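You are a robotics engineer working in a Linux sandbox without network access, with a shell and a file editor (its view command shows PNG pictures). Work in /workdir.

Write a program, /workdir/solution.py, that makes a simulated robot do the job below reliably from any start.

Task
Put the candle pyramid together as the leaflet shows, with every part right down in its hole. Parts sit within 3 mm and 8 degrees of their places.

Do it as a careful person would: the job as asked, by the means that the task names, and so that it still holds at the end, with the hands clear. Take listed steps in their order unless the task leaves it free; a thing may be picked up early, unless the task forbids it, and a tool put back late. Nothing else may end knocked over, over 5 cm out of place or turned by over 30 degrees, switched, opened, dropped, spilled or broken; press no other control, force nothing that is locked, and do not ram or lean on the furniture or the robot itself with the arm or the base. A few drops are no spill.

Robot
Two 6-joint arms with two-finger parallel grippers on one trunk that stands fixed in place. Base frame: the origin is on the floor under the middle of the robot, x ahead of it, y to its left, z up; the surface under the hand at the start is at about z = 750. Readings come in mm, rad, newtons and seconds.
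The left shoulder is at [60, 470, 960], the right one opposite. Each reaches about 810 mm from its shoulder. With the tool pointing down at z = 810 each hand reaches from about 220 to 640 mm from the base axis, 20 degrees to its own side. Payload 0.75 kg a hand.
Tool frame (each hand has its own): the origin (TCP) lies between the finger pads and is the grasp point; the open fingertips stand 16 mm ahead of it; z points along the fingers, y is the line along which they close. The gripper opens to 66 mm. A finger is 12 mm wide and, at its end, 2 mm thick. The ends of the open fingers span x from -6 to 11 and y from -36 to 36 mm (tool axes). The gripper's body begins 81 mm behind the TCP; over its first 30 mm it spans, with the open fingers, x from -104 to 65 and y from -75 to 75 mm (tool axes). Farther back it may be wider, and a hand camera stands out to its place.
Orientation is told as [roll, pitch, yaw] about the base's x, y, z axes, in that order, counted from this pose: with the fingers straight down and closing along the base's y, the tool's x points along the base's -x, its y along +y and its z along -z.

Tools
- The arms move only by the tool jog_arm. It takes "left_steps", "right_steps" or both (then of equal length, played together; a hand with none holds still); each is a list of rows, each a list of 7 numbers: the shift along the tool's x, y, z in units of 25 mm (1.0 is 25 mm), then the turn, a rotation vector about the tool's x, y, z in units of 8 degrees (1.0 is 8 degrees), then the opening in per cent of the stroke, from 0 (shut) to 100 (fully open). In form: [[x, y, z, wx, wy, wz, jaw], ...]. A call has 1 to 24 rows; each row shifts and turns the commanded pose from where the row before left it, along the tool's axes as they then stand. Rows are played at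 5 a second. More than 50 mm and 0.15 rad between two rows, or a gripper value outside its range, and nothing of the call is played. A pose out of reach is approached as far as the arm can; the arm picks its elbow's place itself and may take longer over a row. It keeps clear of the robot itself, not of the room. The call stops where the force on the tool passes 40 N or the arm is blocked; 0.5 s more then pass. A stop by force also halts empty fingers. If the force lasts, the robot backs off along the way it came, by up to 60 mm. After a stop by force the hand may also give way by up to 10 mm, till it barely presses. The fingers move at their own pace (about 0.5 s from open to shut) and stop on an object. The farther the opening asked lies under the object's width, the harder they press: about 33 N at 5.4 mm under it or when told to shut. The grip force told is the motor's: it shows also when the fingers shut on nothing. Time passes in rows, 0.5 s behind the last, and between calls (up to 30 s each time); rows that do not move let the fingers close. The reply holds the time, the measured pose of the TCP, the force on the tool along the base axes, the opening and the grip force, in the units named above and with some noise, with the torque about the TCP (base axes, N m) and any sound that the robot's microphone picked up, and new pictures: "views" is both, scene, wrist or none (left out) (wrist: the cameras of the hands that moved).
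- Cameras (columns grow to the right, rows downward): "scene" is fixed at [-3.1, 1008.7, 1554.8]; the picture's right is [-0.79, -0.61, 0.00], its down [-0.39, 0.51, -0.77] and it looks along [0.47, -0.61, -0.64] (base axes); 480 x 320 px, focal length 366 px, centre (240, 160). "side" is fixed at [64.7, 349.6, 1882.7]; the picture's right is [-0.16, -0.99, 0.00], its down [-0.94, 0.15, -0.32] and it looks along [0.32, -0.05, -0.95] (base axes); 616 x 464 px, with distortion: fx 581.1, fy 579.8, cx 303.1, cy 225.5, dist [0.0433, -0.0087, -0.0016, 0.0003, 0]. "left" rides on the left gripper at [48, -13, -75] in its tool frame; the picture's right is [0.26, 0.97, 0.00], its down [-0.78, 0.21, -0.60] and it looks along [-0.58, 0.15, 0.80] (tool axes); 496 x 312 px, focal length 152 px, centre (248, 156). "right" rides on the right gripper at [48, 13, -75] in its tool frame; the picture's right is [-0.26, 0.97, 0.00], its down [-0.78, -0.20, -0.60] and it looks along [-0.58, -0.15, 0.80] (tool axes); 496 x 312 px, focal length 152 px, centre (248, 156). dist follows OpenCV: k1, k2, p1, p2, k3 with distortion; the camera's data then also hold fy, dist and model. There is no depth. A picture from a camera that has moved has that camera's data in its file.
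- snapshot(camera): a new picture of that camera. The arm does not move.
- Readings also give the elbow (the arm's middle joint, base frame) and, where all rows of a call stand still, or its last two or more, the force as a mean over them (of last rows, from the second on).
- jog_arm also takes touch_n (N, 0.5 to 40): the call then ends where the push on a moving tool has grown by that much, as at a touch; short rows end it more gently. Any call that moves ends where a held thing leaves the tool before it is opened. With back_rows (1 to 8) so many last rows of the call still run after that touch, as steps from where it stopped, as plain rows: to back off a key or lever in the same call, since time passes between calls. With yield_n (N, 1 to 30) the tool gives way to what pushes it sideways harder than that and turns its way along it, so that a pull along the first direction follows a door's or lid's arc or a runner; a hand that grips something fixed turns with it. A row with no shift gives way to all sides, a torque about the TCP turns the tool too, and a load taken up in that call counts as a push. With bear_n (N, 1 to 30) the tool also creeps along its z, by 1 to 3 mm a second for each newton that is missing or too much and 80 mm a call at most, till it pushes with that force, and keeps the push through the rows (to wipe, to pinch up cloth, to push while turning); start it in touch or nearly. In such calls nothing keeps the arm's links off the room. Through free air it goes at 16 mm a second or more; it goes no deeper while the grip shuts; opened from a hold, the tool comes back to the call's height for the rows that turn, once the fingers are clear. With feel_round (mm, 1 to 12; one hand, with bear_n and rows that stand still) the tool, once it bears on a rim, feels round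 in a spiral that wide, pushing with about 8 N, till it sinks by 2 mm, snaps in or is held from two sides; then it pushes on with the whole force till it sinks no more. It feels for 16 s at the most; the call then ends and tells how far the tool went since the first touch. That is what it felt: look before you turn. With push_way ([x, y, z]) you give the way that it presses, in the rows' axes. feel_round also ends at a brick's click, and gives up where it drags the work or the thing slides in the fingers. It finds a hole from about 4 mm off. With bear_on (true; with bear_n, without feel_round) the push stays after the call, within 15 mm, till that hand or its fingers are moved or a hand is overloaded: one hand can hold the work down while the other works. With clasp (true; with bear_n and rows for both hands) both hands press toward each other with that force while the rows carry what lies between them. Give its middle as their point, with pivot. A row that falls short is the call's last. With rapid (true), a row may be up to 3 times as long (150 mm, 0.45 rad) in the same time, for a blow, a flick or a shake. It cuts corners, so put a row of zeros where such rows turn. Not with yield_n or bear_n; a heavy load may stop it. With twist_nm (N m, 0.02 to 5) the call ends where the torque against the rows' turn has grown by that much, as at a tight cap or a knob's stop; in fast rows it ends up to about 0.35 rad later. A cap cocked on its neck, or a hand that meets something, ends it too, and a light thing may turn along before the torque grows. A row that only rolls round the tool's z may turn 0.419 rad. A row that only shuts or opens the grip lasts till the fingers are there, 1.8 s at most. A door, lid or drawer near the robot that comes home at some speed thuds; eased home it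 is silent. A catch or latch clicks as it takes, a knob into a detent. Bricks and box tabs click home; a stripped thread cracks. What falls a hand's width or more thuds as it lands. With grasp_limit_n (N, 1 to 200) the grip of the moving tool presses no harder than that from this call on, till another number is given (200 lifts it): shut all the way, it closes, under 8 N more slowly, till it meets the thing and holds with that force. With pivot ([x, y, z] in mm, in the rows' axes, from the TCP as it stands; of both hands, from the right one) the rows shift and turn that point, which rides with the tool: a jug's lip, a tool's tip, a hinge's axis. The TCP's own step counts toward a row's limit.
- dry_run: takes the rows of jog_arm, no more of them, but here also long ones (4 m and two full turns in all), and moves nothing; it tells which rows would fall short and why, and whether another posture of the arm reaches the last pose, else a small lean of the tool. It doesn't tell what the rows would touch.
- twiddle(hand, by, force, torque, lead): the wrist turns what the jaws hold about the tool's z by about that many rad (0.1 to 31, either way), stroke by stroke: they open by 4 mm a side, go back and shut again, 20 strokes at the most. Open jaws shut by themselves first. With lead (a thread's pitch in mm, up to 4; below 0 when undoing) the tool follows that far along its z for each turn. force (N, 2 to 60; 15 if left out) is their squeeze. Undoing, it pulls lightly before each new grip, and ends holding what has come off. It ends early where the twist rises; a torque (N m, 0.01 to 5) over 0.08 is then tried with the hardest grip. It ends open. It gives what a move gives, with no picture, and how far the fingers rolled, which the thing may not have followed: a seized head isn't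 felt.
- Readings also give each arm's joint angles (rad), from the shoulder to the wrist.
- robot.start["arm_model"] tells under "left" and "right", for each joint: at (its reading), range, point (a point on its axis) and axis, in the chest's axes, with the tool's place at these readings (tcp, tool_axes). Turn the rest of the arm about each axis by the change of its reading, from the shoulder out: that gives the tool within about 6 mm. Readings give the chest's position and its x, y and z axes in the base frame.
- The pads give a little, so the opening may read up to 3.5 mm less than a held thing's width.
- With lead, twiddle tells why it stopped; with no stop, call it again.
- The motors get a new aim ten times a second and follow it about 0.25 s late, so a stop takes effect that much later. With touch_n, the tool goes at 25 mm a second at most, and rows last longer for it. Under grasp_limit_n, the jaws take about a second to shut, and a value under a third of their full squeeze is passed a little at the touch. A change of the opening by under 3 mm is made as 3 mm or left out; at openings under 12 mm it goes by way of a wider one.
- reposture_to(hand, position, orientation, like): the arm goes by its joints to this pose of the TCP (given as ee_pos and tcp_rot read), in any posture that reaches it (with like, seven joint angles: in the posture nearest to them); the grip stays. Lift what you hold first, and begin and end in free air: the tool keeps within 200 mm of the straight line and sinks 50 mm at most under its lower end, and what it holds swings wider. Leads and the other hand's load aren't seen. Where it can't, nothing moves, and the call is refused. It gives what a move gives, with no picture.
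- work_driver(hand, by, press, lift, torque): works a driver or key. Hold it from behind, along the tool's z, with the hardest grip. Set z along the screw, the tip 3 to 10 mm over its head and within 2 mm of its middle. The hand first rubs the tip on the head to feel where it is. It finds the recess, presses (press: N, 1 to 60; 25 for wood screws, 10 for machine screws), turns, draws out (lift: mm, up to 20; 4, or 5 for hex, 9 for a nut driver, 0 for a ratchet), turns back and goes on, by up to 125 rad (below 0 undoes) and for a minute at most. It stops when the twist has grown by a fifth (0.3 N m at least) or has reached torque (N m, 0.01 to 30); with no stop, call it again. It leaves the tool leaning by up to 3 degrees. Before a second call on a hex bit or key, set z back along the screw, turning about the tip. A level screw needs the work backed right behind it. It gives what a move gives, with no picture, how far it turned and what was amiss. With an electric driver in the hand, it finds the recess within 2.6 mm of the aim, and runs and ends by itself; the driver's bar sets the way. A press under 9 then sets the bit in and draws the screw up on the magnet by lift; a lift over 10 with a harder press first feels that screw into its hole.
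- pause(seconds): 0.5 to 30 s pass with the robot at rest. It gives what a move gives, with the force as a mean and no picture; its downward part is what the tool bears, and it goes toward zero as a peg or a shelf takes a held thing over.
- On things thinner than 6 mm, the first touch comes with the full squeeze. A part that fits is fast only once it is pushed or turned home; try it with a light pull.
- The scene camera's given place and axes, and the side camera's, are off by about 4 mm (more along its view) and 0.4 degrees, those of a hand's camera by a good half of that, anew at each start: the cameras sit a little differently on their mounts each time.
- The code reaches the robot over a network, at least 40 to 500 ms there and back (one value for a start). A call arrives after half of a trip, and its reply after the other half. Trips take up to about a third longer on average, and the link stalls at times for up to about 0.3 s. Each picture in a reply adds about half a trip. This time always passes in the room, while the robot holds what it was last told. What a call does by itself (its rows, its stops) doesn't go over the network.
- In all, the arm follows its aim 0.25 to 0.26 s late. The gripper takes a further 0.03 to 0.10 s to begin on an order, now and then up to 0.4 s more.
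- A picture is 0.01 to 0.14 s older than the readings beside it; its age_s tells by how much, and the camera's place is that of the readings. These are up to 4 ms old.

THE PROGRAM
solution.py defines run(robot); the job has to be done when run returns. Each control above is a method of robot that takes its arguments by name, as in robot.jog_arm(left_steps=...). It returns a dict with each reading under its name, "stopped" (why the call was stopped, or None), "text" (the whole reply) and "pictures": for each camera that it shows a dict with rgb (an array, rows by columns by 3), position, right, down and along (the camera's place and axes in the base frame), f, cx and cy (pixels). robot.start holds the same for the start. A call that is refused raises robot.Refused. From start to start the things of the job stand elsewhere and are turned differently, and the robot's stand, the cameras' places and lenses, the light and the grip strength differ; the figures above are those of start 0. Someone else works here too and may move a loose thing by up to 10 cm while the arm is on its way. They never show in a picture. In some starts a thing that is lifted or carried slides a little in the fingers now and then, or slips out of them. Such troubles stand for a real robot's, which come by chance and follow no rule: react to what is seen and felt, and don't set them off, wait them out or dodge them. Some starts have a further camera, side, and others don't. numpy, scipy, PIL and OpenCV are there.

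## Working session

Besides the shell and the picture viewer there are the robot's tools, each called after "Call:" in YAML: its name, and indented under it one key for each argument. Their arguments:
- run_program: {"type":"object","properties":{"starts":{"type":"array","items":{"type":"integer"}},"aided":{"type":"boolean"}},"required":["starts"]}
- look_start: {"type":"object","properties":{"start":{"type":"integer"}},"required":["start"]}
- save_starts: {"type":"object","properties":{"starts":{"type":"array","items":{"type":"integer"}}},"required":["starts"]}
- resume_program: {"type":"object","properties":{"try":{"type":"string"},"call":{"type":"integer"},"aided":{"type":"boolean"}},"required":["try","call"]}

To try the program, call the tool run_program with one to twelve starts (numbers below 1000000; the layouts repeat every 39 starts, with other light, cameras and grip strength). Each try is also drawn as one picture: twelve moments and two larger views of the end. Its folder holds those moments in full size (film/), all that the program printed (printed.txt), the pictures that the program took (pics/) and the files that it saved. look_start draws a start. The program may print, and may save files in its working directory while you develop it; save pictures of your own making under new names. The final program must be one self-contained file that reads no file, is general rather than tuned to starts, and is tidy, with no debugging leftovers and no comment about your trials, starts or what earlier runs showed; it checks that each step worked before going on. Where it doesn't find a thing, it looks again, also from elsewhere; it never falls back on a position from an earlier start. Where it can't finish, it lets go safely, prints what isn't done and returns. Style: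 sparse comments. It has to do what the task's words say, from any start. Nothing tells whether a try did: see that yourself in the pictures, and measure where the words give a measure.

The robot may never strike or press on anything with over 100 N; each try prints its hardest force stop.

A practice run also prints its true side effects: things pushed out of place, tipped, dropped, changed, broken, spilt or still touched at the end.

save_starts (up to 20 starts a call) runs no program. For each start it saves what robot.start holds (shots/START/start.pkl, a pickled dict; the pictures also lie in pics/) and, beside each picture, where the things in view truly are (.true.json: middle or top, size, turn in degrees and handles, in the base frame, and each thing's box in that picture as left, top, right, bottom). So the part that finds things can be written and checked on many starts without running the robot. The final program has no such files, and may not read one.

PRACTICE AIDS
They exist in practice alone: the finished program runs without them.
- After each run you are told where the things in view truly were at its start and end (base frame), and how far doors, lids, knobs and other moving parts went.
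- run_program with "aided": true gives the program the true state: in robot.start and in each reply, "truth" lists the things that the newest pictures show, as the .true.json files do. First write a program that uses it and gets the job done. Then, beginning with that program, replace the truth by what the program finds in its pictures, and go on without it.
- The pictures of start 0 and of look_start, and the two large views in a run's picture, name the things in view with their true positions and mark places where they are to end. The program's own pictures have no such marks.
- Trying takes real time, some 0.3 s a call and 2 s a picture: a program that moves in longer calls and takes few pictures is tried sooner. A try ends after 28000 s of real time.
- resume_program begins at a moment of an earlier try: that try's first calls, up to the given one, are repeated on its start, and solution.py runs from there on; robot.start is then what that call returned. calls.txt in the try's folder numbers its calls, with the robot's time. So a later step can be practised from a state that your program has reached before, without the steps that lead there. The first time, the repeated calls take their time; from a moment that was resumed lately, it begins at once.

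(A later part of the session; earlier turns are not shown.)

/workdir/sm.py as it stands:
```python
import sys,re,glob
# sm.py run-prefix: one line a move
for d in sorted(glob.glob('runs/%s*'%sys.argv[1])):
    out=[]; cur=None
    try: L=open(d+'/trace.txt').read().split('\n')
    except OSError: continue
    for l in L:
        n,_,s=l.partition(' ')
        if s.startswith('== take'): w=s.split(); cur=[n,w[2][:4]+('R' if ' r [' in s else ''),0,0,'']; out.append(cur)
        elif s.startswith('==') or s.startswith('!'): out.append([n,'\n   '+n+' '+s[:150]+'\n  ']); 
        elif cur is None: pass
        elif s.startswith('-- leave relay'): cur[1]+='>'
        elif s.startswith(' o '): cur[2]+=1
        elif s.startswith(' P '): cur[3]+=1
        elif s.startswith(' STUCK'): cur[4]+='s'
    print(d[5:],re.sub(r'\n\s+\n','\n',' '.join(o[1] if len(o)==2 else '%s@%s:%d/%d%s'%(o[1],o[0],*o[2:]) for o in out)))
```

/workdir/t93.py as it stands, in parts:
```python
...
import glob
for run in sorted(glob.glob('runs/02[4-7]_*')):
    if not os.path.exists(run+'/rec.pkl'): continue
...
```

Call:
run_program:
  starts: [124,119,120,138,143,118,121,123,125,127,128,130]
  aided: true

```text
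start 124: the program ran to its end; ended at 2125 s after 1228 calls; force stops 0; side effects: none; picture: runs/034_start124/film.png
truly, at the start (base frame, mm): snow disc middle [295.0, 174.0, 783.0], turned 56.0 degrees; wooden fir middle [424.0, 113.0, 794.0], turned 142.0 degrees; wooden snowman middle [375.0, 388.0, 793.0], turned -20.0 degrees; turned post middle [360.0, 460.0, 838.0], turned -90.0 degrees; pyramid candle middle [360.0, 45.0, 797.0], turned -90.0 degrees; turned post middle [440.0, 460.0, 838.0], turned -90.0 degrees; pyramid candle middle [440.0, 45.0, 797.0], turned -90.0 degrees; turned post middle [520.0, 460.0, 838.0], turned -90.0 degrees; pyramid candle middle [520.0, 45.0, 797.0], turned -90.0 degrees; turned post middle [600.0, 460.0, 838.0], turned -90.0 degrees; pyramid candle middle [600.0, 45.0, 797.0], turned -90.0 degrees; cross frame middle [534.0, 637.0, 767.0], turned 14.0 degrees; hub shaft middle [559.0, 112.0, 795.0], turned -64.0 degrees; wooden vane middle [304.0, 442.0, 764.0], turned -71.0 degrees; wooden vane middle [430.0, 594.0, 777.0], turned 90.0 degrees; wooden vane middle [340.0, -75.0, 777.0], turned -90.0 degrees
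truly, at the end (base frame, mm): snow disc middle [493.0, 277.0, 793.0], turned -172.0 degrees; wooden fir middle [526.0, 282.0, 821.0], turned 160.0 degrees; wooden snowman middle [459.0, 272.0, 820.0], turned -167.0 degrees; turned post middle [542.0, 324.0, 838.0], turned -113.0 degrees; pyramid candle middle [495.0, 360.0, 819.0], turned -121.0 degrees; turned post middle [540.0, 228.0, 838.0], turned -109.0 degrees; turned post middle [446.0, 326.0, 838.0], turned -109.0 degrees; pyramid candle middle [492.0, 194.0, 819.0], turned 29.0 degrees; turned post middle [445.0, 230.0, 838.0], turned -118.0 degrees; pyramid candle middle [411.0, 279.0, 819.0], turned -1.0 degrees; cross frame middle [493.0, 277.0, 897.0], turned -1.0 degrees; hub shaft middle [493.0, 276.0, 887.0], turned -136.0 degrees; wooden vane middle [544.0, 326.0, 946.0], turned 44.0 degrees; wooden vane middle [424.0, 297.0, 946.0], turned 164.0 degrees; wooden vane middle [561.0, 256.0, 946.0], turned -16.0 degrees; wooden vane middle [510.0, 207.0, 946.0], turned -76.0 degrees
trouble: the hub shaft is not where it was
trouble: the vane is not where it was
trouble: the grip on the vane is wrong
trouble: the grip on the vane is wrong
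trouble: the vane is not where it was
the pyramid is complete

start 119: the program ran to its end; ended at 1561 s after 993 calls; force stops 0; side effects: none; picture: runs/034_start119/film.png
truly, at the start (base frame, mm): snow disc middle [305.0, 184.0, 783.0], turned -130.0 degrees; wooden fir middle [321.0, 533.0, 794.0], turned 23.0 degrees; wooden snowman middle [378.0, 430.0, 793.0], turned -171.0 degrees; turned post middle [360.0, 510.0, 838.0], turned -90.0 degrees; pyramid candle middle [360.0, 95.0, 797.0], turned -90.0 degrees; turned post middle [440.0, 510.0, 838.0], turned -90.0 degrees; pyramid candle middle [440.0, 95.0, 797.0], turned -90.0 degrees; turned post middle [520.0, 510.0, 838.0], turned -90.0 degrees; pyramid candle middle [520.0, 95.0, 797.0], turned -90.0 degrees; turned post middle [600.0, 510.0, 838.0], turned -90.0 degrees; pyramid candle middle [600.0, 95.0, 797.0], turned -90.0 degrees; cross frame middle [543.0, 700.0, 767.0], turned 178.0 degrees; hub shaft middle [589.0, 164.0, 848.0], turned -90.0 degrees; wooden vane middle [340.0, 644.0, 777.0], turned 90.0 degrees; wooden vane middle [430.0, 645.0, 777.0], turned 90.0 degrees; wooden vane middle [328.0, -25.0, 768.0], turned 20.0 degrees
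truly, at the end (base frame, mm): snow disc middle [497.0, 355.0, 793.0], turned -159.0 degrees; wooden snowman middle [465.0, 343.0, 820.0], turned 46.0 degrees; turned post middle [546.0, 308.0, 838.0], turned -126.0 degrees; turned post middle [544.0, 404.0, 838.0], turned -105.0 degrees; turned post middle [447.0, 402.0, 838.0], turned -106.0 degrees; pyramid candle middle [494.0, 438.0, 819.0], turned -154.0 degrees; turned post middle [450.0, 306.0, 838.0], turned -108.0 degrees; pyramid candle middle [414.0, 352.0, 819.0], turned -59.0 degrees; cross frame middle [497.0, 355.0, 897.0], turned 91.0 degrees; hub shaft middle [497.0, 355.0, 887.0], turned -75.0 degrees; wooden vane middle [547.0, 406.0, 946.0], turned 45.0 degrees; wooden vane middle [428.0, 374.0, 946.0], turned 165.0 degrees; wooden vane middle [566.0, 337.0, 946.0], turned -15.0 degrees; wooden vane middle [515.0, 286.0, 946.0], turned -75.0 degrees; wooden vane middle [479.0, 424.0, 946.0], turned 105.0 degrees; wooden vane middle [446.0, 305.0, 946.0], turned -135.0 degrees
trouble: no clear way for the left arm
the pyramid is complete

start 120: the program ran to its end; ended at 1616 s after 1085 calls; force stops 0; side effects: none; picture: runs/034_start120/film.png
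truly, at the start (base frame, mm): snow disc middle [335.0, 148.0, 785.0], turned -97.0 degrees; wooden fir middle [485.0, 453.0, 794.0], turned -172.0 degrees; wooden snowman middle [452.0, 372.0, 793.0], turned 171.0 degrees; turned post middle [360.0, 410.0, 838.0], turned -90.0 degrees; pyramid candle middle [360.0, -5.0, 797.0], turned -90.0 degrees; turned post middle [440.0, 410.0, 838.0], turned -90.0 degrees; pyramid candle middle [436.0, -7.0, 798.0], turned -95.0 degrees; turned post middle [520.0, 410.0, 838.0], turned -90.0 degrees; pyramid candle middle [523.0, -8.0, 798.0], turned -84.0 degrees; turned post middle [600.0, 410.0, 838.0], turned -90.0 degrees; pyramid candle middle [600.0, -5.0, 797.0], turned -90.0 degrees; cross frame middle [635.0, 534.0, 767.0], turned -48.0 degrees; hub shaft middle [483.0, -111.0, 829.0], turned 86.0 degrees; wooden vane middle [340.0, 544.0, 777.0], turned 90.0 degrees; wooden vane middle [430.0, 544.0, 777.0], turned 90.0 degrees; wooden vane middle [340.0, -125.0, 777.0], turned -90.0 degrees
truly, at the end (base frame, mm): snow disc middle [507.0, 252.0, 793.0], turned -108.0 degrees; wooden fir middle [497.0, 220.0, 821.0], turned -118.0 degrees; wooden snowman middle [518.0, 284.0, 820.0], turned 91.0 degrees; turned post middle [556.0, 205.0, 838.0], turned -107.0 degrees; pyramid candle middle [590.0, 253.0, 819.0], turned -78.0 degrees; turned post middle [554.0, 300.0, 838.0], turned -98.0 degrees; pyramid candle middle [509.0, 168.0, 819.0], turned 43.0 degrees; turned post middle [460.0, 203.0, 838.0], turned -108.0 degrees; pyramid candle middle [505.0, 334.0, 819.0], turned -152.0 degrees; turned post middle [459.0, 299.0, 838.0], turned -98.0 degrees; pyramid candle middle [425.0, 250.0, 819.0], turned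 -9.0 degrees; cross frame middle [507.0, 252.0, 897.0], turned -89.0 degrees; hub shaft middle [507.0, 252.0, 887.0], turned -137.0 degrees; wooden vane middle [559.0, 301.0, 946.0], turned 43.0 degrees; wooden vane middle [438.0, 273.0, 946.0], turned 163.0 degrees; wooden vane middle [575.0, 232.0, 946.0], turned -17.0 degrees
the pyramid is complete

start 138: the program ran to its end; ended at 658 s after 375 calls; force stops 0; side effects: none; picture: runs/034_start138/film.png
truly, at the start (base frame, mm): snow disc middle [405.0, 5.0, 787.0], turned -90.0 degrees; wooden fir middle [396.0, 260.0, 794.0], turned -169.0 degrees; wooden snowman middle [537.0, -20.0, 793.0], turned 8.0 degrees; turned post middle [410.0, 310.0, 838.0], turned -90.0 degrees; pyramid candle middle [410.0, -105.0, 797.0], turned -90.0 degrees; turned post middle [490.0, 310.0, 838.0], turned -90.0 degrees; pyramid candle middle [490.0, -105.0, 797.0], turned -90.0 degrees; turned post middle [570.0, 310.0, 838.0], turned -90.0 degrees; pyramid candle middle [570.0, -105.0, 797.0], turned -90.0 degrees; turned post middle [650.0, 310.0, 838.0], turned -90.0 degrees; pyramid candle middle [650.0, -105.0, 797.0], turned -90.0 degrees; cross frame middle [602.0, 497.0, 767.0], turned 143.0 degrees; hub shaft middle [615.0, -28.0, 795.0], turned -113.0 degrees; wooden vane middle [390.0, 444.0, 777.0], turned 90.0 degrees; wooden vane middle [480.0, 444.0, 777.0], turned 90.0 degrees; wooden vane middle [390.0, -225.0, 777.0], turned -90.0 degrees
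truly, at the end (base frame, mm): snow disc middle [574.0, 141.0, 793.0], turned -71.0 degrees; wooden fir middle [585.0, 109.0, 821.0], turned 133.0 degrees; wooden snowman middle [537.0, -20.0, 793.0], turned 8.0 degrees; turned post middle [410.0, 310.0, 838.0], turned -90.0 degrees; pyramid candle middle [410.0, -105.0, 797.0], turned -90.0 degrees; turned post middle [490.0, 310.0, 838.0], turned -90.0 degrees; pyramid candle middle [490.0, -105.0, 797.0], turned -90.0 degrees; turned post middle [570.0, 310.0, 838.0], turned -90.0 degrees; pyramid candle middle [570.0, -105.0, 797.0], turned -90.0 degrees; turned post middle [650.0, 310.0, 838.0], turned -90.0 degrees; pyramid candle middle [650.0, -105.0, 797.0], turned -90.0 degrees; cross frame middle [602.0, 497.0, 767.0], turned 143.0 degrees; hub shaft middle [615.0, -28.0, 795.0], turned -113.0 degrees; wooden vane middle [390.0, 444.0, 777.0], turned 90.0 degrees; wooden vane middle [480.0, 444.0, 777.0], turned 90.0 degrees; wooden vane middle [390.0, -225.0, 777.0], turned -90.0 degrees
trouble: a snowman is missing
trouble: a snowman is missing
trouble: a snowman is missing
trouble: a snowman is missing
trouble: a snowman is missing
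trouble: a snowman is missing
trouble: a snowman is missing
not done: 1 x snowman, 4 x post, 1 x cross frame, 4 x candle, 1 x hub shaft, 6 x vane

start 143: the program ran to its end; ended at 1729 s after 1164 calls; force stops 0; side effects: none; picture: runs/034_start143/film.png
truly, at the start (base frame, mm): snow disc middle [336.0, 82.0, 787.0], turned 23.0 degrees; wooden fir middle [315.0, 356.0, 794.0], turned 3.0 degrees; wooden snowman middle [312.0, 207.0, 793.0], turned 46.0 degrees; turned post middle [360.0, 410.0, 838.0], turned -90.0 degrees; pyramid candle middle [360.0, -5.0, 797.0], turned -90.0 degrees; turned post middle [440.0, 410.0, 838.0], turned -90.0 degrees; pyramid candle middle [415.0, -54.0, 769.0], turned -87.0 degrees; turned post middle [520.0, 410.0, 838.0], turned -90.0 degrees; pyramid candle middle [522.0, -8.0, 798.0], turned -91.0 degrees; turned post middle [600.0, 410.0, 838.0], turned -90.0 degrees; pyramid candle middle [600.0, -5.0, 797.0], turned -90.0 degrees; cross frame middle [541.0, 607.0, 767.0], turned -164.0 degrees; hub shaft middle [508.0, 2.0, 784.0], turned -26.0 degrees; wooden vane middle [340.0, 544.0, 777.0], turned 90.0 degrees; wooden vane middle [430.0, 544.0, 777.0], turned 90.0 degrees; wooden vane middle [340.0, -125.0, 777.0], turned -90.0 degrees
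truly, at the end (base frame, mm): snow disc middle [524.0, 241.0, 793.0], turned 38.0 degrees; wooden fir middle [550.0, 262.0, 821.0], turned -113.0 degrees; wooden snowman middle [498.0, 220.0, 820.0], turned 68.0 degrees; turned post middle [572.0, 192.0, 838.0], turned -111.0 degrees; pyramid candle middle [607.0, 240.0, 819.0], turned -80.0 degrees; turned post middle [572.0, 288.0, 838.0], turned -96.0 degrees; pyramid candle middle [441.0, 241.0, 819.0], turned 171.0 degrees; turned post middle [476.0, 193.0, 838.0], turned -144.0 degrees; pyramid candle middle [524.0, 158.0, 819.0], turned -12.0 degrees; turned post middle [476.0, 289.0, 838.0], turned -96.0 degrees; pyramid candle middle [525.0, 324.0, 819.0], turned 175.0 degrees; cross frame middle [524.0, 241.0, 897.0], turned 180.0 degrees; hub shaft middle [524.0, 241.0, 887.0], turned 142.0 degrees; wooden vane middle [580.0, 197.0, 946.0], turned -38.0 degrees; wooden vane middle [468.0, 285.0, 946.0], turned 142.0 degrees; wooden vane middle [590.0, 267.0, 946.0], turned 22.0 degrees
the pyramid is complete

start 118: the program ran to its end; ended at 2082 s after 1454 calls; force stops 0; side effects: none; picture: runs/034_start118/film.png
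truly, at the start (base frame, mm): snow disc middle [355.0, 105.0, 787.0], turned -90.0 degrees; wooden fir middle [479.0, 568.0, 794.0], turned 109.0 degrees; wooden snowman middle [320.0, 307.0, 793.0], turned 164.0 degrees; turned post middle [360.0, 410.0, 838.0], turned -90.0 degrees; pyramid candle middle [360.0, -5.0, 797.0], turned -90.0 degrees; turned post middle [440.0, 410.0, 838.0], turned -90.0 degrees; pyramid candle middle [440.0, -5.0, 797.0], turned -90.0 degrees; turned post middle [520.0, 410.0, 838.0], turned -90.0 degrees; pyramid candle middle [520.0, -5.0, 797.0], turned -90.0 degrees; turned post middle [600.0, 410.0, 838.0], turned -90.0 degrees; pyramid candle middle [600.0, -5.0, 797.0], turned -90.0 degrees; cross frame middle [593.0, 588.0, 767.0], turned -81.0 degrees; hub shaft middle [532.0, 89.0, 795.0], turned -86.0 degrees; wooden vane middle [340.0, 544.0, 777.0], turned 90.0 degrees; wooden vane middle [430.0, 545.0, 777.0], turned 90.0 degrees; wooden vane middle [340.0, -125.0, 777.0], turned -90.0 degrees
truly, at the end (base frame, mm): snow disc middle [500.0, 249.0, 793.0], turned -64.0 degrees; wooden fir middle [515.0, 219.0, 821.0], turned 72.0 degrees; wooden snowman middle [486.0, 280.0, 820.0], turned 46.0 degrees; turned post middle [550.0, 203.0, 838.0], turned -100.0 degrees; pyramid candle middle [583.0, 252.0, 819.0], turned -77.0 degrees; turned post middle [546.0, 299.0, 838.0], turned -98.0 degrees; pyramid candle middle [504.0, 166.0, 819.0], turned 22.0 degrees; turned post middle [454.0, 200.0, 838.0], turned -105.0 degrees; pyramid candle middle [497.0, 332.0, 819.0], turned -127.0 degrees; turned post middle [450.0, 296.0, 838.0], turned -89.0 degrees; pyramid candle middle [417.0, 247.0, 819.0], turned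 -82.0 degrees; cross frame middle [500.0, 249.0, 897.0], turned -88.0 degrees; hub shaft middle [500.0, 249.0, 887.0], turned 113.0 degrees; wooden vane middle [543.0, 306.0, 946.0], turned 53.0 degrees; wooden vane middle [472.0, 315.0, 946.0], turned 113.0 degrees; wooden vane middle [528.0, 183.0, 946.0], turned -67.0 degrees
trouble: the hub shaft is not right down
trouble: the vane is not where it was
trouble: the vane is not where it was
the pyramid is complete

start 121: the program ran to its end; ended at 1898 s after 1243 calls; force stops 0; side effects: none; picture: runs/034_start121/film.png
truly, at the start (base frame, mm): snow disc middle [355.0, 105.0, 787.0], turned -90.0 degrees; wooden fir middle [325.0, 350.0, 794.0], turned -106.0 degrees; wooden snowman middle [377.0, 338.0, 793.0], turned -43.0 degrees; turned post middle [360.0, 410.0, 838.0], turned -90.0 degrees; pyramid candle middle [360.0, -5.0, 797.0], turned -90.0 degrees; turned post middle [440.0, 410.0, 838.0], turned -90.0 degrees; pyramid candle middle [440.0, -5.0, 797.0], turned -90.0 degrees; turned post middle [520.0, 410.0, 838.0], turned -90.0 degrees; pyramid candle middle [520.0, -5.0, 797.0], turned -90.0 degrees; turned post middle [600.0, 410.0, 838.0], turned -90.0 degrees; pyramid candle middle [600.0, -5.0, 797.0], turned -90.0 degrees; cross frame middle [597.0, 590.0, 767.0], turned -126.0 degrees; hub shaft middle [452.0, 79.0, 795.0], turned 2.0 degrees; wooden vane middle [340.0, 544.0, 777.0], turned 90.0 degrees; wooden vane middle [430.0, 545.0, 777.0], turned 90.0 degrees; wooden vane middle [340.0, -125.0, 777.0], turned -90.0 degrees
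truly, at the end (base frame, mm): snow disc middle [502.0, 252.0, 793.0], turned -72.0 degrees; wooden fir middle [512.0, 220.0, 821.0], turned 164.0 degrees; wooden snowman middle [491.0, 284.0, 820.0], turned 174.0 degrees; turned post middle [455.0, 301.0, 838.0], turned 123.0 degrees; pyramid candle middle [585.0, 250.0, 819.0], turned -80.0 degrees; turned post middle [549.0, 203.0, 838.0], turned -88.0 degrees; pyramid candle middle [500.0, 169.0, 819.0], turned 49.0 degrees; turned post middle [551.0, 299.0, 838.0], turned -100.0 degrees; pyramid candle middle [504.0, 335.0, 819.0], turned -111.0 degrees; turned post middle [453.0, 205.0, 838.0], turned -97.0 degrees; pyramid candle middle [419.0, 254.0, 819.0], turned -12.0 degrees; cross frame middle [502.0, 252.0, 897.0], turned 179.0 degrees; hub shaft middle [502.0, 252.0, 887.0], turned 78.0 degrees; wooden vane middle [569.0, 275.0, 946.0], turned 18.0 degrees; wooden vane middle [487.0, 183.0, 946.0], turned -102.0 degrees; wooden vane middle [434.0, 230.0, 946.0], turned -162.0 degrees
trouble: the post is not where it was
the pyramid is complete

start 123: the program ran to its end; ended at 2296 s after 1438 calls; force stops 0; side effects: none; picture: runs/034_start123/film.png
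truly, at the start (base frame, mm): snow disc middle [347.0, 128.0, 787.0], turned 179.0 degrees; wooden fir middle [425.0, 45.0, 794.0], turned -29.0 degrees; wooden snowman middle [302.0, -34.0, 793.0], turned 138.0 degrees; turned post middle [360.0, 410.0, 838.0], turned -90.0 degrees; pyramid candle middle [360.0, -5.0, 797.0], turned -90.0 degrees; turned post middle [440.0, 410.0, 838.0], turned -90.0 degrees; pyramid candle middle [440.0, -5.0, 797.0], turned -90.0 degrees; turned post middle [520.0, 410.0, 838.0], turned -90.0 degrees; pyramid candle middle [520.0, -5.0, 797.0], turned -90.0 degrees; turned post middle [600.0, 410.0, 838.0], turned -90.0 degrees; pyramid candle middle [600.0, -5.0, 797.0], turned -90.0 degrees; cross frame middle [616.0, 525.0, 767.0], turned -176.0 degrees; hub shaft middle [589.0, 63.0, 848.0], turned -90.0 degrees; wooden vane middle [340.0, 544.0, 777.0], turned 90.0 degrees; wooden vane middle [430.0, 544.0, 777.0], turned 90.0 degrees; wooden vane middle [340.0, -125.0, 777.0], turned -90.0 degrees
truly, at the end (base frame, mm): snow disc middle [504.0, 234.0, 793.0], turned -176.0 degrees; wooden fir middle [538.0, 237.0, 821.0], turned -6.0 degrees; wooden snowman middle [470.0, 231.0, 820.0], turned 173.0 degrees; turned post middle [552.0, 282.0, 838.0], turned -91.0 degrees; pyramid candle middle [587.0, 234.0, 819.0], turned -80.0 degrees; turned post middle [552.0, 186.0, 838.0], turned -103.0 degrees; pyramid candle middle [504.0, 151.0, 819.0], turned 43.0 degrees; turned post middle [456.0, 186.0, 838.0], turned -101.0 degrees; pyramid candle middle [504.0, 317.0, 819.0], turned -130.0 degrees; turned post middle [456.0, 282.0, 838.0], turned -102.0 degrees; pyramid candle middle [421.0, 234.0, 819.0], turned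 -119.0 degrees; cross frame middle [504.0, 234.0, 897.0], turned 180.0 degrees; hub shaft middle [504.0, 235.0, 887.0], turned -78.0 degrees; wooden vane middle [436.0, 257.0, 946.0], turned 162.0 degrees; wooden vane middle [489.0, 304.0, 946.0], turned 102.0 degrees; wooden vane middle [572.0, 212.0, 946.0], turned -18.0 degrees
trouble: the snow disc is not where it was
trouble: the snow disc is not where it was
trouble: the vane is not where it was
the pyramid is complete

start 125: the program ran to its end; ended at 2162 s after 1563 calls; force stops 0; side effects: none; picture: runs/034_start125/film.png
truly, at the start (base frame, mm): snow disc middle [310.0, 130.0, 783.0], turned 27.0 degrees; wooden fir middle [454.0, 372.0, 794.0], turned -114.0 degrees; wooden snowman middle [384.0, 305.0, 793.0], turned 34.0 degrees; turned post middle [360.0, 410.0, 838.0], turned -90.0 degrees; pyramid candle middle [360.0, -5.0, 797.0], turned -90.0 degrees; turned post middle [440.0, 410.0, 838.0], turned -90.0 degrees; pyramid candle middle [440.0, -5.0, 797.0], turned -90.0 degrees; turned post middle [520.0, 410.0, 838.0], turned -90.0 degrees; pyramid candle middle [520.0, -5.0, 797.0], turned -90.0 degrees; turned post middle [600.0, 410.0, 838.0], turned -90.0 degrees; pyramid candle middle [600.0, -5.0, 797.0], turned -90.0 degrees; cross frame middle [622.0, 540.0, 767.0], turned -4.0 degrees; hub shaft middle [562.0, 58.0, 795.0], turned -94.0 degrees; wooden vane middle [301.0, 465.0, 764.0], turned -76.0 degrees; wooden vane middle [430.0, 544.0, 777.0], turned 90.0 degrees; wooden vane middle [340.0, -125.0, 777.0], turned -90.0 degrees
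truly, at the end (base frame, mm): snow disc middle [501.0, 241.0, 793.0], turned 12.0 degrees; wooden fir middle [535.0, 248.0, 821.0], turned 99.0 degrees; wooden snowman middle [469.0, 234.0, 820.0], turned -3.0 degrees; turned post middle [453.0, 193.0, 838.0], turned -110.0 degrees; pyramid candle middle [584.0, 239.0, 819.0], turned -80.0 degrees; turned post middle [548.0, 192.0, 838.0], turned -109.0 degrees; pyramid candle middle [500.0, 158.0, 819.0], turned 7.0 degrees; turned post middle [550.0, 288.0, 838.0], turned -100.0 degrees; pyramid candle middle [502.0, 323.0, 819.0], turned -122.0 degrees; turned post middle [454.0, 289.0, 838.0], turned -97.0 degrees; pyramid candle middle [418.0, 242.0, 819.0], turned -101.0 degrees; cross frame middle [501.0, 240.0, 897.0], turned -91.0 degrees; hub shaft middle [501.0, 241.0, 887.0], turned 24.0 degrees; wooden vane middle [443.0, 283.0, 946.0], turned 144.0 degrees; wooden vane middle [566.0, 270.0, 946.0], turned 24.0 degrees; wooden vane middle [494.0, 170.0, 946.0], turned -96.0 degrees
trouble: the vane is not right down
trouble: the vane does not go in
the pyramid is complete

start 127: the program ran to its end; ended at 1776 s after 1233 calls; force stops 0; side effects: none; picture: runs/034_start127/film.png
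truly, at the start (base frame, mm): snow disc middle [355.0, 105.0, 787.0], turned -90.0 degrees; wooden fir middle [522.0, 466.0, 794.0], turned 30.0 degrees; wooden snowman middle [324.0, 191.0, 793.0], turned 8.0 degrees; turned post middle [360.0, 410.0, 838.0], turned -90.0 degrees; pyramid candle middle [360.0, -5.0, 797.0], turned -90.0 degrees; turned post middle [440.0, 410.0, 838.0], turned -90.0 degrees; pyramid candle middle [440.0, -5.0, 797.0], turned -90.0 degrees; turned post middle [520.0, 410.0, 838.0], turned -90.0 degrees; pyramid candle middle [520.0, -5.0, 797.0], turned -90.0 degrees; turned post middle [600.0, 410.0, 838.0], turned -90.0 degrees; pyramid candle middle [600.0, -5.0, 797.0], turned -90.0 degrees; cross frame middle [523.0, 578.0, 767.0], turned -22.0 degrees; hub shaft middle [486.0, 71.0, 795.0], turned 57.0 degrees; wooden vane middle [340.0, 544.0, 777.0], turned 90.0 degrees; wooden vane middle [320.0, 338.0, 764.0], turned -15.0 degrees; wooden vane middle [340.0, -125.0, 777.0], turned -90.0 degrees
truly, at the end (base frame, mm): snow disc middle [502.0, 233.0, 793.0], turned -72.0 degrees; wooden fir middle [513.0, 201.0, 821.0], turned 88.0 degrees; wooden snowman middle [492.0, 266.0, 820.0], turned 28.0 degrees; turned post middle [453.0, 187.0, 838.0], turned -113.0 degrees; pyramid candle middle [585.0, 231.0, 819.0], turned -81.0 degrees; turned post middle [549.0, 184.0, 838.0], turned -105.0 degrees; pyramid candle middle [499.0, 151.0, 819.0], turned 8.0 degrees; turned post middle [552.0, 280.0, 838.0], turned -105.0 degrees; pyramid candle middle [505.0, 316.0, 819.0], turned -93.0 degrees; turned post middle [456.0, 283.0, 838.0], turned -105.0 degrees; pyramid candle middle [419.0, 236.0, 819.0], turned -13.0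 degrees; cross frame middle [503.0, 233.0, 897.0], turned -2.0 degrees; hub shaft middle [502.0, 234.0, 887.0], turned 79.0 degrees; wooden vane middle [448.0, 280.0, 946.0], turned 139.0 degrees; wooden vane middle [556.0, 187.0, 946.0], turned -41.0 degrees; wooden vane middle [489.0, 163.0, 946.0], turned -101.0 degrees
the pyramid is complete

start 128: the program ran to its end; ended at 2073 s after 1306 calls; force stops 0; side effects: none; picture: runs/034_start128/film.png
truly, at the start (base frame, mm): snow disc middle [320.0, 198.0, 785.0], turned 14.0 degrees; wooden fir middle [504.0, 599.0, 794.0], turned 85.0 degrees; wooden snowman middle [387.0, 382.0, 793.0], turned -103.0 degrees; turned post middle [360.0, 460.0, 838.0], turned -90.0 degrees; pyramid candle middle [360.0, 45.0, 797.0], turned -90.0 degrees; turned post middle [440.0, 460.0, 838.0], turned -90.0 degrees; pyramid candle middle [440.0, 45.0, 797.0], turned -90.0 degrees; turned post middle [520.0, 460.0, 838.0], turned -90.0 degrees; pyramid candle middle [520.0, 45.0, 797.0], turned -90.0 degrees; turned post middle [600.0, 460.0, 838.0], turned -90.0 degrees; pyramid candle middle [600.0, 45.0, 797.0], turned -90.0 degrees; cross frame middle [627.0, 630.0, 767.0], turned 47.0 degrees; hub shaft middle [504.0, 115.0, 795.0], turned -157.0 degrees; wooden vane middle [340.0, 594.0, 777.0], turned 90.0 degrees; wooden vane middle [430.0, 595.0, 777.0], turned 90.0 degrees; wooden vane middle [340.0, -75.0, 777.0], turned -90.0 degrees
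truly, at the end (base frame, mm): snow disc middle [497.0, 279.0, 793.0], turned -118.0 degrees; wooden fir middle [513.0, 309.0, 821.0], turned 82.0 degrees; wooden snowman middle [481.0, 249.0, 820.0], turned 177.0 degrees; turned post middle [448.0, 232.0, 838.0], turned -120.0 degrees; pyramid candle middle [496.0, 197.0, 819.0], turned 20.0 degrees; turned post middle [449.0, 328.0, 838.0], turned -108.0 degrees; pyramid candle middle [580.0, 278.0, 819.0], turned 9.0 degrees; turned post middle [545.0, 327.0, 838.0], turned -101.0 degrees; pyramid candle middle [498.0, 362.0, 819.0], turned -157.0 degrees; turned post middle [544.0, 231.0, 838.0], turned -130.0 degrees; pyramid candle middle [414.0, 280.0, 819.0], turned -30.0 degrees; cross frame middle [497.0, 279.0, 897.0], turned -1.0 degrees; hub shaft middle [496.0, 279.0, 887.0], turned 84.0 degrees; wooden vane middle [431.0, 250.0, 946.0], turned -156.0 degrees; wooden vane middle [439.0, 321.0, 946.0], turned 144.0 degrees; wooden vane middle [554.0, 236.0, 946.0], turned -36.0 degrees
trouble: the vane is not where it was
trouble: no clear way for the left arm
trouble: no clear way for the left arm
the pyramid is complete

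start 130: the program ran to its end; ended at 1683 s after 1065 calls; force stops 0; side effects: none; picture: runs/034_start130/film.png
truly, at the start (base frame, mm): snow disc middle [317.0, 102.0, 784.0], turned -175.0 degrees; wooden fir middle [441.0, 94.0, 794.0], turned 66.0 degrees; wooden snowman middle [303.0, 220.0, 793.0], turned -118.0 degrees; turned post middle [360.0, 410.0, 838.0], turned -90.0 degrees; pyramid candle middle [360.0, -5.0, 797.0], turned -90.0 degrees; turned post middle [440.0, 410.0, 838.0], turned -90.0 degrees; pyramid candle middle [440.0, -5.0, 797.0], turned -90.0 degrees; turned post middle [520.0, 410.0, 838.0], turned -90.0 degrees; pyramid candle middle [520.0, -5.0, 797.0], turned -90.0 degrees; turned post middle [600.0, 410.0, 838.0], turned -90.0 degrees; pyramid candle middle [600.0, -5.0, 797.0], turned -90.0 degrees; cross frame middle [544.0, 563.0, 767.0], turned 73.0 degrees; hub shaft middle [535.0, 61.0, 795.0], turned -70.0 degrees; wooden vane middle [340.0, 544.0, 777.0], turned 90.0 degrees; wooden vane middle [430.0, 544.0, 777.0], turned 90.0 degrees; wooden vane middle [340.0, -125.0, 777.0], turned -90.0 degrees
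truly, at the end (base frame, mm): snow disc middle [500.0, 244.0, 793.0], turned -97.0 degrees; wooden fir middle [495.0, 210.0, 821.0], turned 62.0 degrees; wooden snowman middle [504.0, 277.0, 820.0], turned -94.0 degrees; turned post middle [548.0, 291.0, 838.0], turned -96.0 degrees; pyramid candle middle [583.0, 242.0, 819.0], turned -80.0 degrees; turned post middle [547.0, 195.0, 838.0], turned -125.0 degrees; pyramid candle middle [498.0, 161.0, 819.0], turned 19.0 degrees; turned post middle [451.0, 196.0, 838.0], turned -98.0 degrees; pyramid candle middle [501.0, 326.0, 819.0], turned -101.0 degrees; turned post middle [452.0, 292.0, 838.0], turned -106.0 degrees; pyramid candle middle [417.0, 245.0, 819.0], turned 20.0 degrees; cross frame middle [499.0, 244.0, 897.0], turned 89.0 degrees; hub shaft middle [500.0, 244.0, 887.0], turned -56.0 degrees; wooden vane middle [468.0, 180.0, 946.0], turned -116.0 degrees; wooden vane middle [460.0, 303.0, 946.0], turned 124.0 degrees; wooden vane middle [571.0, 248.0, 946.0], turned 4.0 degrees
trouble: the hub shaft is not where it was
the pyramid is complete
```

```bash
cd /workdir && cat t93.py && sed -i 's/02\[4-7\]_\*/034_*/' t93.py && python t93.py; python sm.py 034_start138 | head -60
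```

```text
from dev import *
import glob
for run in sorted(glob.glob('runs/02[4-7]_*')):
    if not os.path.exists(run+'/rec.pkl'): continue
    f=open(run+'/rec.pkl','rb'); last={}; n=0; first=None
    while 1:
        try: o=pickle.load(f)[2]
        except Exception: break
        if isinstance(o,dict) and o.get('truth'):
            t=[(x['name'][-6:],x['centre'],x['tilt']) for x in o['truth'] if ('candle' in x['name'] or 'post' in x['name']) and 'base' not in x['name']]
            if first is None: first=[x for x in t if x[2]>20]
            for x in t:
                if x[2]>150 and x[1][2]>800: last.setdefault(x[0],[]).append(n)
        n+=1
    print(run[5:],first,{k:(v[0],v[-1],len(v)) for k,v in last.items()},n)
034_start118 [] {} 1455
034_start119 [] {} 994
034_start120 [] {} 1086
034_start121 [] {} 1244
034_start123 [] {} 1439
034_start124 [] {} 1229
034_start125 [] {} 1564
034_start127 [] {} 1234
034_start128 [] {} 1307
034_start130 [] {} 1066
034_start138 [] {} 376
034_start143 [('candle', [415.0, -54.0, 769.0], 90)] {} 1165
034_start138 
   43 == survey 18 seated 0
   snow@43:2/1 fir@76:4/1 
   129 ! TROUBLE a snowman is missing in step
   167 == survey 18 seated 2
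   167 ! TROUBLE a snowman is missing in step
   207 == survey 18 seated 2
   207 ! TROUBLE a snowman is missing in step
   251 == survey 18 seated 2
   251 ! TROUBLE a snowman is missing in step
   291 == survey 18 seated 2
   291 ! TROUBLE a snowman is missing in step
   331 == survey 18 seated 2
   331 ! TROUBLE a snowman is missing in step
   371 == survey 18 seated 2
   371 ! TROUBLE a snowman is missing in step
  
```

```bash
cd /workdir && cat src/j_job.py
```

```text
# ---------------------------------------------------------------- the job

LEAFLET = DISC, FIR, SNOWMAN, POST, CROSS, CANDLE, HUB, VANE
UNSEEN = Shape().box(OTHER, (-290, 130), (-480, 440), (0, 175), edges=False).done()
SHIFTS = [far * np.array([-math.cos(a), math.sin(a), 0])
          for far, ways in ((0, [0]), (30, [0]), (64, [-40, 0, 35]), (100, [-25, 0, 25])) for a in np.radians(ways)]
NEAREST_BASE, MOST_STEPS, MOST_MISHAPS = 435.0, 160, 14
LOOKOUTS = {'left': ((-150, 300), (20, 320), (-160, 80), (-10, 0), (-170, -120), (0, -170)),
            'right': ((-160, -360), (20, -350), (-80, -200))}


class Job:
    def __init__(self, robot):
        self.cell, self.shifts_tried = Cell(robot), set()
        self.known = self.stowed = self.checked = False
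        self.surveys = self.drags = self.audits = self.nudges = self.turns = 0

    def loose(self, kind):
        return [part for part in self.cell.parts if part.kind is kind and not part.seat]

    def lacking(self, kind):
        return kind.count - sum(part.kind is kind and part.seat is not None for part in self.cell.parts)

    def begin(self):
        cell = self.cell
        cell.calibrate()
        for _ in range(2):
            if cell.find_kit():
                return
            for arm in cell.arms:
                cell.follow(arm, np.linspace(arm.q, solved(arm, pose(PARKS[arm.side], tool(0))), 20))
        raise Trouble('the kit is not to be seen')

    def tour(self, arm):
        """Views of the mat from above, from other places on each survey."""
        cell, views, vary = self.cell, [], min(self.surveys, 1)
        park(cell, cell.other(arm))
        for x, y in LOOKOUTS[arm.side]:
            target, slope = apply(cell.kit.T, (x, y, 20) + vary * RNG.uniform(-35, 35, 3) * (1, 1, 0)), 0.85
            slope += vary * RNG.uniform(-0.15, 0.12)
            q = vantage(cell, arm, target, 270, lambda sight, far: far / 150 + 1.5 * abs(sight[2] + slope))
            if q is not None:
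                travel(cell, arm, q)
                views.append(cell.look(arm))
        return [view for view in views if view.sure]

    def survey(self):
        """Checks the known parts and searches for the others."""
        cell = self.cell
        cell.hazards = [(UNSEEN, cell.kit.T)]
        views = [view for view in map(cell.look, cell.arms) if view.sure]
        for arm in cell.arms:
            views += self.tour(arm)
            for part in list(cell.parts):
                self.check(nearest_views(cell.dress(views), part, 3), part)
            Finder(cell, views + cell.overview()).search()
            if len(cell.parts) == sum(kind.count for kind in KINDS) and self.surveys < 2:
                break
        for kind in LEAFLET:
            for part in self.loose(kind):
                self.recognise(cell.dress(views), part)
        cell.hazards, self.known, self.surveys = [], True, self.surveys + 1

    def check(self, views, part):
        """Forgets a part that the views don't bear out; a seated one has the benefit of the doubt and a closer look."""
        cell, gone = self.cell, False
        if not part.seat:
            gone = not views or (track(cell, views, part, spread(0.5, 1), spread(3, 5)) or 0) < 0.5
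        elif views and support(views, [part.node])[0] < 0.65:
            score = track_seated(cell, views, part) or 1
            try:
                gone = score < 0.55 and not self.verify(part) and score < 0.33
            except Lost as lost:
                gone = lost.part is part
        if gone:
            cell.forget(part)

    def recognise(self, views, part):
        """Notes a part that was found in its seat."""
        for seat in vacant(self.cell, part, seats_of(self.cell, part.kind)):
            d = gap(part.world(), matched(part.kind, seat.world(), part.world()))
            if norm(d[:3]) < 5 and norm(d[3:]) < 10 * DEG:
                seated(self.cell, nearest_views(views, part, 3), part, seat)

    def closer_look(self, arm, part, seat):
        """A sure view of a seat from the side, with the base in it; none if that can't be had."""
        cell, target = self.cell, apply(seat.world(), part.kind.key)
        others = [(p.kind.shape, p.world()) for p in cell.parts if p is not part]

        def suits(camera):
            eye, (u, v, depth) = camera[:3, 3], apply(inv(camera) @ cell.base.world(), (0, 0, 0))
            in_view = abs(u) < 1.3 * depth and -0.85 * depth < v < 0.3 * depth
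            return in_view and cast(others, eye, unit(target - eye)[None])[0][0] > norm(target - eye) - 15

        for slope in (0.45, 0.8):
            q = vantage(cell, arm, target, 130, lambda sight, far: far / 100 + 2 * abs(sight[2] + slope), suits)
            if q is not None:
                travel(cell, arm, q)
                view = cell.look(arm)
                if view.sure:
                    return [view]
        return []

    def verify(self, part):
        """Measures a seated part anew from close by. False if it can't be seen, and then it counts as before."""
        views = self.closer_look(self.cell.left, part, part.seat)
        if support(views, [part.node])[1] < 20:
            return False
        seated(self.cell, views, part, part.seat)
        return True

    def inspect(self, arm, part, seat):
        """Sees whether a part has got into its seat; in doubt, also from the side."""
        cell = self.cell
        views, good = [cell.look(arm)], False
        with contextlib.suppress(Lost):
            good = seated(cell, views, part, seat, strict=True)
        if not good:
            views = [view for view in views + self.closer_look(arm, part, seat) if view.sure] or views
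            good = seated(cell, views, part, seat)
        if good and seat.final and part.kind in (DISC, HUB) and not cell.riders(part):
            orient(cell, views, part)
        return good

    def carry_out(self, move):
        cell, part, arm = self.cell, move.part, move.take.arm
        stance = move.take
        try:
            if not take(cell, part, stance):
                return
            part.moves += 1
            if not move.leave:
                if not self.holder_for(part, 4.0):
                    hand_over(cell, part)
                return self.put_away(part.arm, part)
            stance, self.checked = move.leave, self.checked and not move.seat.final
            Insertion(cell, part, move.seat, stance).run()
            if not move.seat.gates:
                track_loose(cell, cell.look(arm), part)
            elif not self.inspect(arm, part, move.seat):
                raise Trouble('the %s is not right down' % part.kind.name)
            part.tries = 0
        except Trouble:
            part.tries += 1
            cell.failed.append(stance.T @ stance.grasp.T)
            raise

    def holder_for(self, part, limit=math.inf):
        """The handiest holder that takes a part as it hangs in the hand, with the stance there; or None."""
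        found = [(seat, site_at(self.cell, part.arm, part, seat).stance(grasp_as_held(part)))
                 for seat in holders_of(self.cell, part)]
        return min((f for f in found if f[1] and f[1].cost < limit), key=lambda f: f[1].cost, default=None)

    def put_away(self, arm, part):
        """Frees a hand: the part goes into a holder if that works, else it is let go close over the mat."""
        found = part.tries < 3 and self.holder_for(part)
        if not found:
            return self.let_go(arm, part)
        Insertion(self.cell, part, *found).run()
        self.inspect(arm, part, found[0])

    def let_go(self, arm, part):
        cell = self.cell
        hand, rise, opening, way = lay_down(cell, part)
        reach(cell, arm, lambda: shifted(hand, Z * rise), lambda view: None)
        slide(cell, arm, hand, 4.0)
        cell.grip(arm, opening)
        cell.forget(part)
        self.known = False
        back_off(cell, arm, way)

    def recover(self, trouble):
        """Gets the hands free after a mishap."""
        cell = self.cell
        if not cell.check_kit():
            self.known = False
        for arm in cell.arms:
            part = cell.held(arm)
            if part and arm.width < 1.2:
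                cell.forget(part)
                cell.grip(arm, 30)
                self.known = False
            elif part:
                withdraw(cell, arm)
                if isinstance(trouble, Lost) and trouble.part is part or part.tries > 3:
                    self.let_go(arm, part)
                else:
                    part.tries += 1
                    self.put_away(arm, part)
        if isinstance(trouble, Lost):
            if trouble.part in cell.parts and not trouble.part.arm:
                cell.forget(trouble.part)
            self.known = False

    def stow(self, part):
        holders = holders_of(self.cell, part)
        move = Planner(self.cell).plan([part], holders) if holders else None
        if move and (move.cost < 9 or not move.leave):
            self.carry_out(move)

    def open_seats(self, kind):
        """Lists of seats that may be filled next, the preferred list first: far seats go before near ones."""
        cell = self.cell
        placed = [part for part in cell.parts if part.seat]
        seats = [seat for seat in seats_of(cell, kind)
                 if all(norm(seat.world()[:3, 3] - part.world()[:3, 3]) > 14 for part in placed)]
        seats.sort(key=lambda seat: (not in_the_way(cell, kind, seat), -norm(seat.world()[:3, 3] - cell.left.shoulder)))
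        if kind is CANDLE:
            return [[seat, Seat(seat.T, seat.gates, seat.on, True, drop=5.0)] for seat in seats]
        if kind is not VANE or seats and in_the_way(cell, kind, seats[0]):
            return [[seat] for seat in seats]
        # Vanes go in so that they balance, and the hub is turned to suit the arm.
        load = sum((part.seat.T[:2, 3] for part in placed if part.kind is VANE), np.zeros(2))
        even, dial = [seat for seat in seats if norm(load + seat.T[:2, 3]) < 1.1 * SLOT_AT] or seats, {}
        for turn, seat in itertools.product(np.radians(sorted(range(-160, 181, 20), key=abs)), even):
            T = spin(turn) @ seat.T
            if not turn or self.turns < 16:
                dial.setdefault(round(math.atan2(T[1, 0], T[0, 0]) / DEG) % 360, Seat(T, seat.gates, seat.on, True, turn=turn))
        return [list(dial.values()), seats]

    def dragged(self):
        return gap(self.cell.kit.T, self.cell.room.T)[:3] * (1, 1, 0)

    def helpful_shift(self, parts, seats, limit):
        """The board's place, counted from where it stood at first, that suits these parts best; None if none helps."""
        cell, before, found = self.cell, self.cell.kit.T, []
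        stage = sum(part.seat is not None for part in cell.parts)
        for k, to in enumerate(SHIFTS if self.drags < 12 else ()):
            T, way = shifted(cell.room.T, to), norm(to - self.dragged())
            if way > 20 and T[0, 3] > NEAREST_BASE and (stage, k) not in self.shifts_tried:
                cell.kit.T, planner = T, Planner(cell)
                try:
                    costs = [move.cost if move else math.inf for part in parts for move in [planner.plan([part], seats)]]
                finally:
                    cell.kit.T = before
                if min(costs) < limit:
                    found.append((np.minimum(costs, 18).mean() + (way + norm(to)) / 70, k))
        if not found:
            return None
        self.shifts_tried.add((stage, min(found)[1]))
        return SHIFTS[min(found)[1]] - 5 * X

    def overhanging(self):
        return [part for part in self.cell.parts if part.node.parent is self.cell.kit and in_holder(part) is None
                and np.abs(apply(part.node.T, part.kind.points)[:, 0] - np.mean(MAT_X)).max() > np.ptp(MAT_X) / 2 + 10]

    def shift_board(self, to):
        cell, self.nudges = self.cell, 0
        if self.overhanging():
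            self.survey()
        for part in self.overhanging():
            self.stow(part)
            if not self.known:
                self.survey()
        for _ in range(4):
            way = to - self.dragged()
            if norm(way) > 16:
                self.drags += 1
                drag(cell, way / math.ceil(norm(way) / 72))

    def advance(self, kind):
        """Brings a part of this kind nearer to a seat, or shifts the board where an arm doesn't reach."""
        cell, choices = self.cell, self.open_seats(kind)
        for seats in choices:
            blocking = [part for seat in seats if not seat.turn for part in in_the_way(cell, kind, seat)]
            for part in blocking:
                if part.kind is not kind and part.moves < 3:
                    part.moves += 1
                    return self.stow(part)
            parts = [part for part in self.loose(kind) if part in blocking] or self.loose(kind)
            move = Planner(cell).plan(parts, seats)
            cost = move.cost if move else math.inf
            if not (move and move.fair):
                shift = self.helpful_shift(parts, seats, cost - 2)
                if shift is not None:
                    return self.shift_board(shift)
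            if cost > 9:
                move = Planner(cell).detour(parts, seats, cost - 1) or move
            if move and move.seat.turn:
                self.turns += 1
                hub = next(part for part in cell.parts if part.node is move.seat.on)
                return straighten(cell, hub, float(np.clip(move.seat.turn, -60 * DEG, 60 * DEG)))
            if move:
                return self.carry_out(move)
        self.known = False
        raise Trouble('there is no way to bring a %s to its place' % kind.name)

    def audit(self):
        """Looks the pyramid over from several sides; what seems amiss gets a closer look."""
        cell, views = self.cell, []
        target = apply(cell.kit.T, (0, 0, 100))
        for arm, side in ((cell.right, 0.5), (cell.left, -0.9), (cell.left, 0.0)):
            q = vantage(cell, arm, target, 230, lambda sight, far: far / 150 + norm(sight - (0.8, side, -0.5)) * 2)
            if q is not None:
                park(cell, cell.other(arm))
                travel(cell, arm, q)
                views.append(cell.look(arm))
        views, self.audits = [view for view in views if view.sure], self.audits + 1
        for part in sorted((part for part in cell.parts if part.seat), key=lambda part: LEAFLET.index(part.kind)):
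            seen, before = nearest_views(views, part, 3), (part.world(), part.cov, part.seat.on, part.seat)
            with contextlib.suppress(Lost):
                if not seen or seated(cell, seen, part, part.seat):
                    continue
            part.rest(*before)
            self.verify(part)

    def step(self):
        """Does the next thing on the leaflet. False when there is none left."""
        cell = self.cell
        kind = next((kind for kind in LEAFLET if self.lacking(kind)), None)
        top = next((part for k in (HUB, CROSS) for part in cell.parts if part.kind is k and part.seat), None)
        if not self.known:
            self.survey()
        elif not self.stowed:
            self.stowed = True
            for hub in self.loose(HUB):
                self.stow(hub)
        elif kind in (HUB, None) and top and lean(top) > (2.5 if top.kind is HUB else 1.5) and self.nudges < 4:
            self.nudges += 1
            straighten(cell, top)
        elif not kind and norm(self.dragged()) > 42 and self.drags < 20:
            self.checked = False
            self.shift_board(20 * unit(self.dragged()))
        elif kind in (CROSS, HUB, None) and not self.checked and self.audits < 9:
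            self.checked = True
            self.audit()
        elif kind and not self.loose(kind):
            self.known = False
            raise Trouble('a %s is missing' % kind.name)
        elif kind:
            self.advance(kind)
        else:
            return False
        return True

    def work(self):
        trouble, mishaps = None, 0
        for _ in range(MOST_STEPS):
            try:
                if trouble:
                    self.recover(trouble)
                    trouble = None
                if not self.step():
                    return
            except Exception as error:
                trouble, mishaps = error, mishaps + 1
                print('trouble:', error)
                if mishaps > MOST_MISHAPS:
                    return

    def finish(self):
        """Frees the hands, takes them away and tells what isn't done."""
        cell = self.cell
        for arm in cell.arms:
            try:
                withdraw(cell, arm)
                if cell.held(arm):
                    self.let_go(arm, cell.held(arm))
                park(cell, arm)
            except Exception as error:
                print('trouble:', error)
        undone = ['%d x %s' % (self.lacking(kind), kind.name) for kind in LEAFLET if self.lacking(kind)]
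        undone += ['the frame leans' for part in cell.parts if part.kind is HUB and part.seat and lean(part) > 4]
        print('not done: ' + ', '.join(undone) if undone else 'the pyramid is complete')


def run(robot):
    job = Job(robot)
    try:
        job.begin()
    except Trouble as error:
        print('nothing is done:', error)
        return
    job.work()
    job.finish()
```

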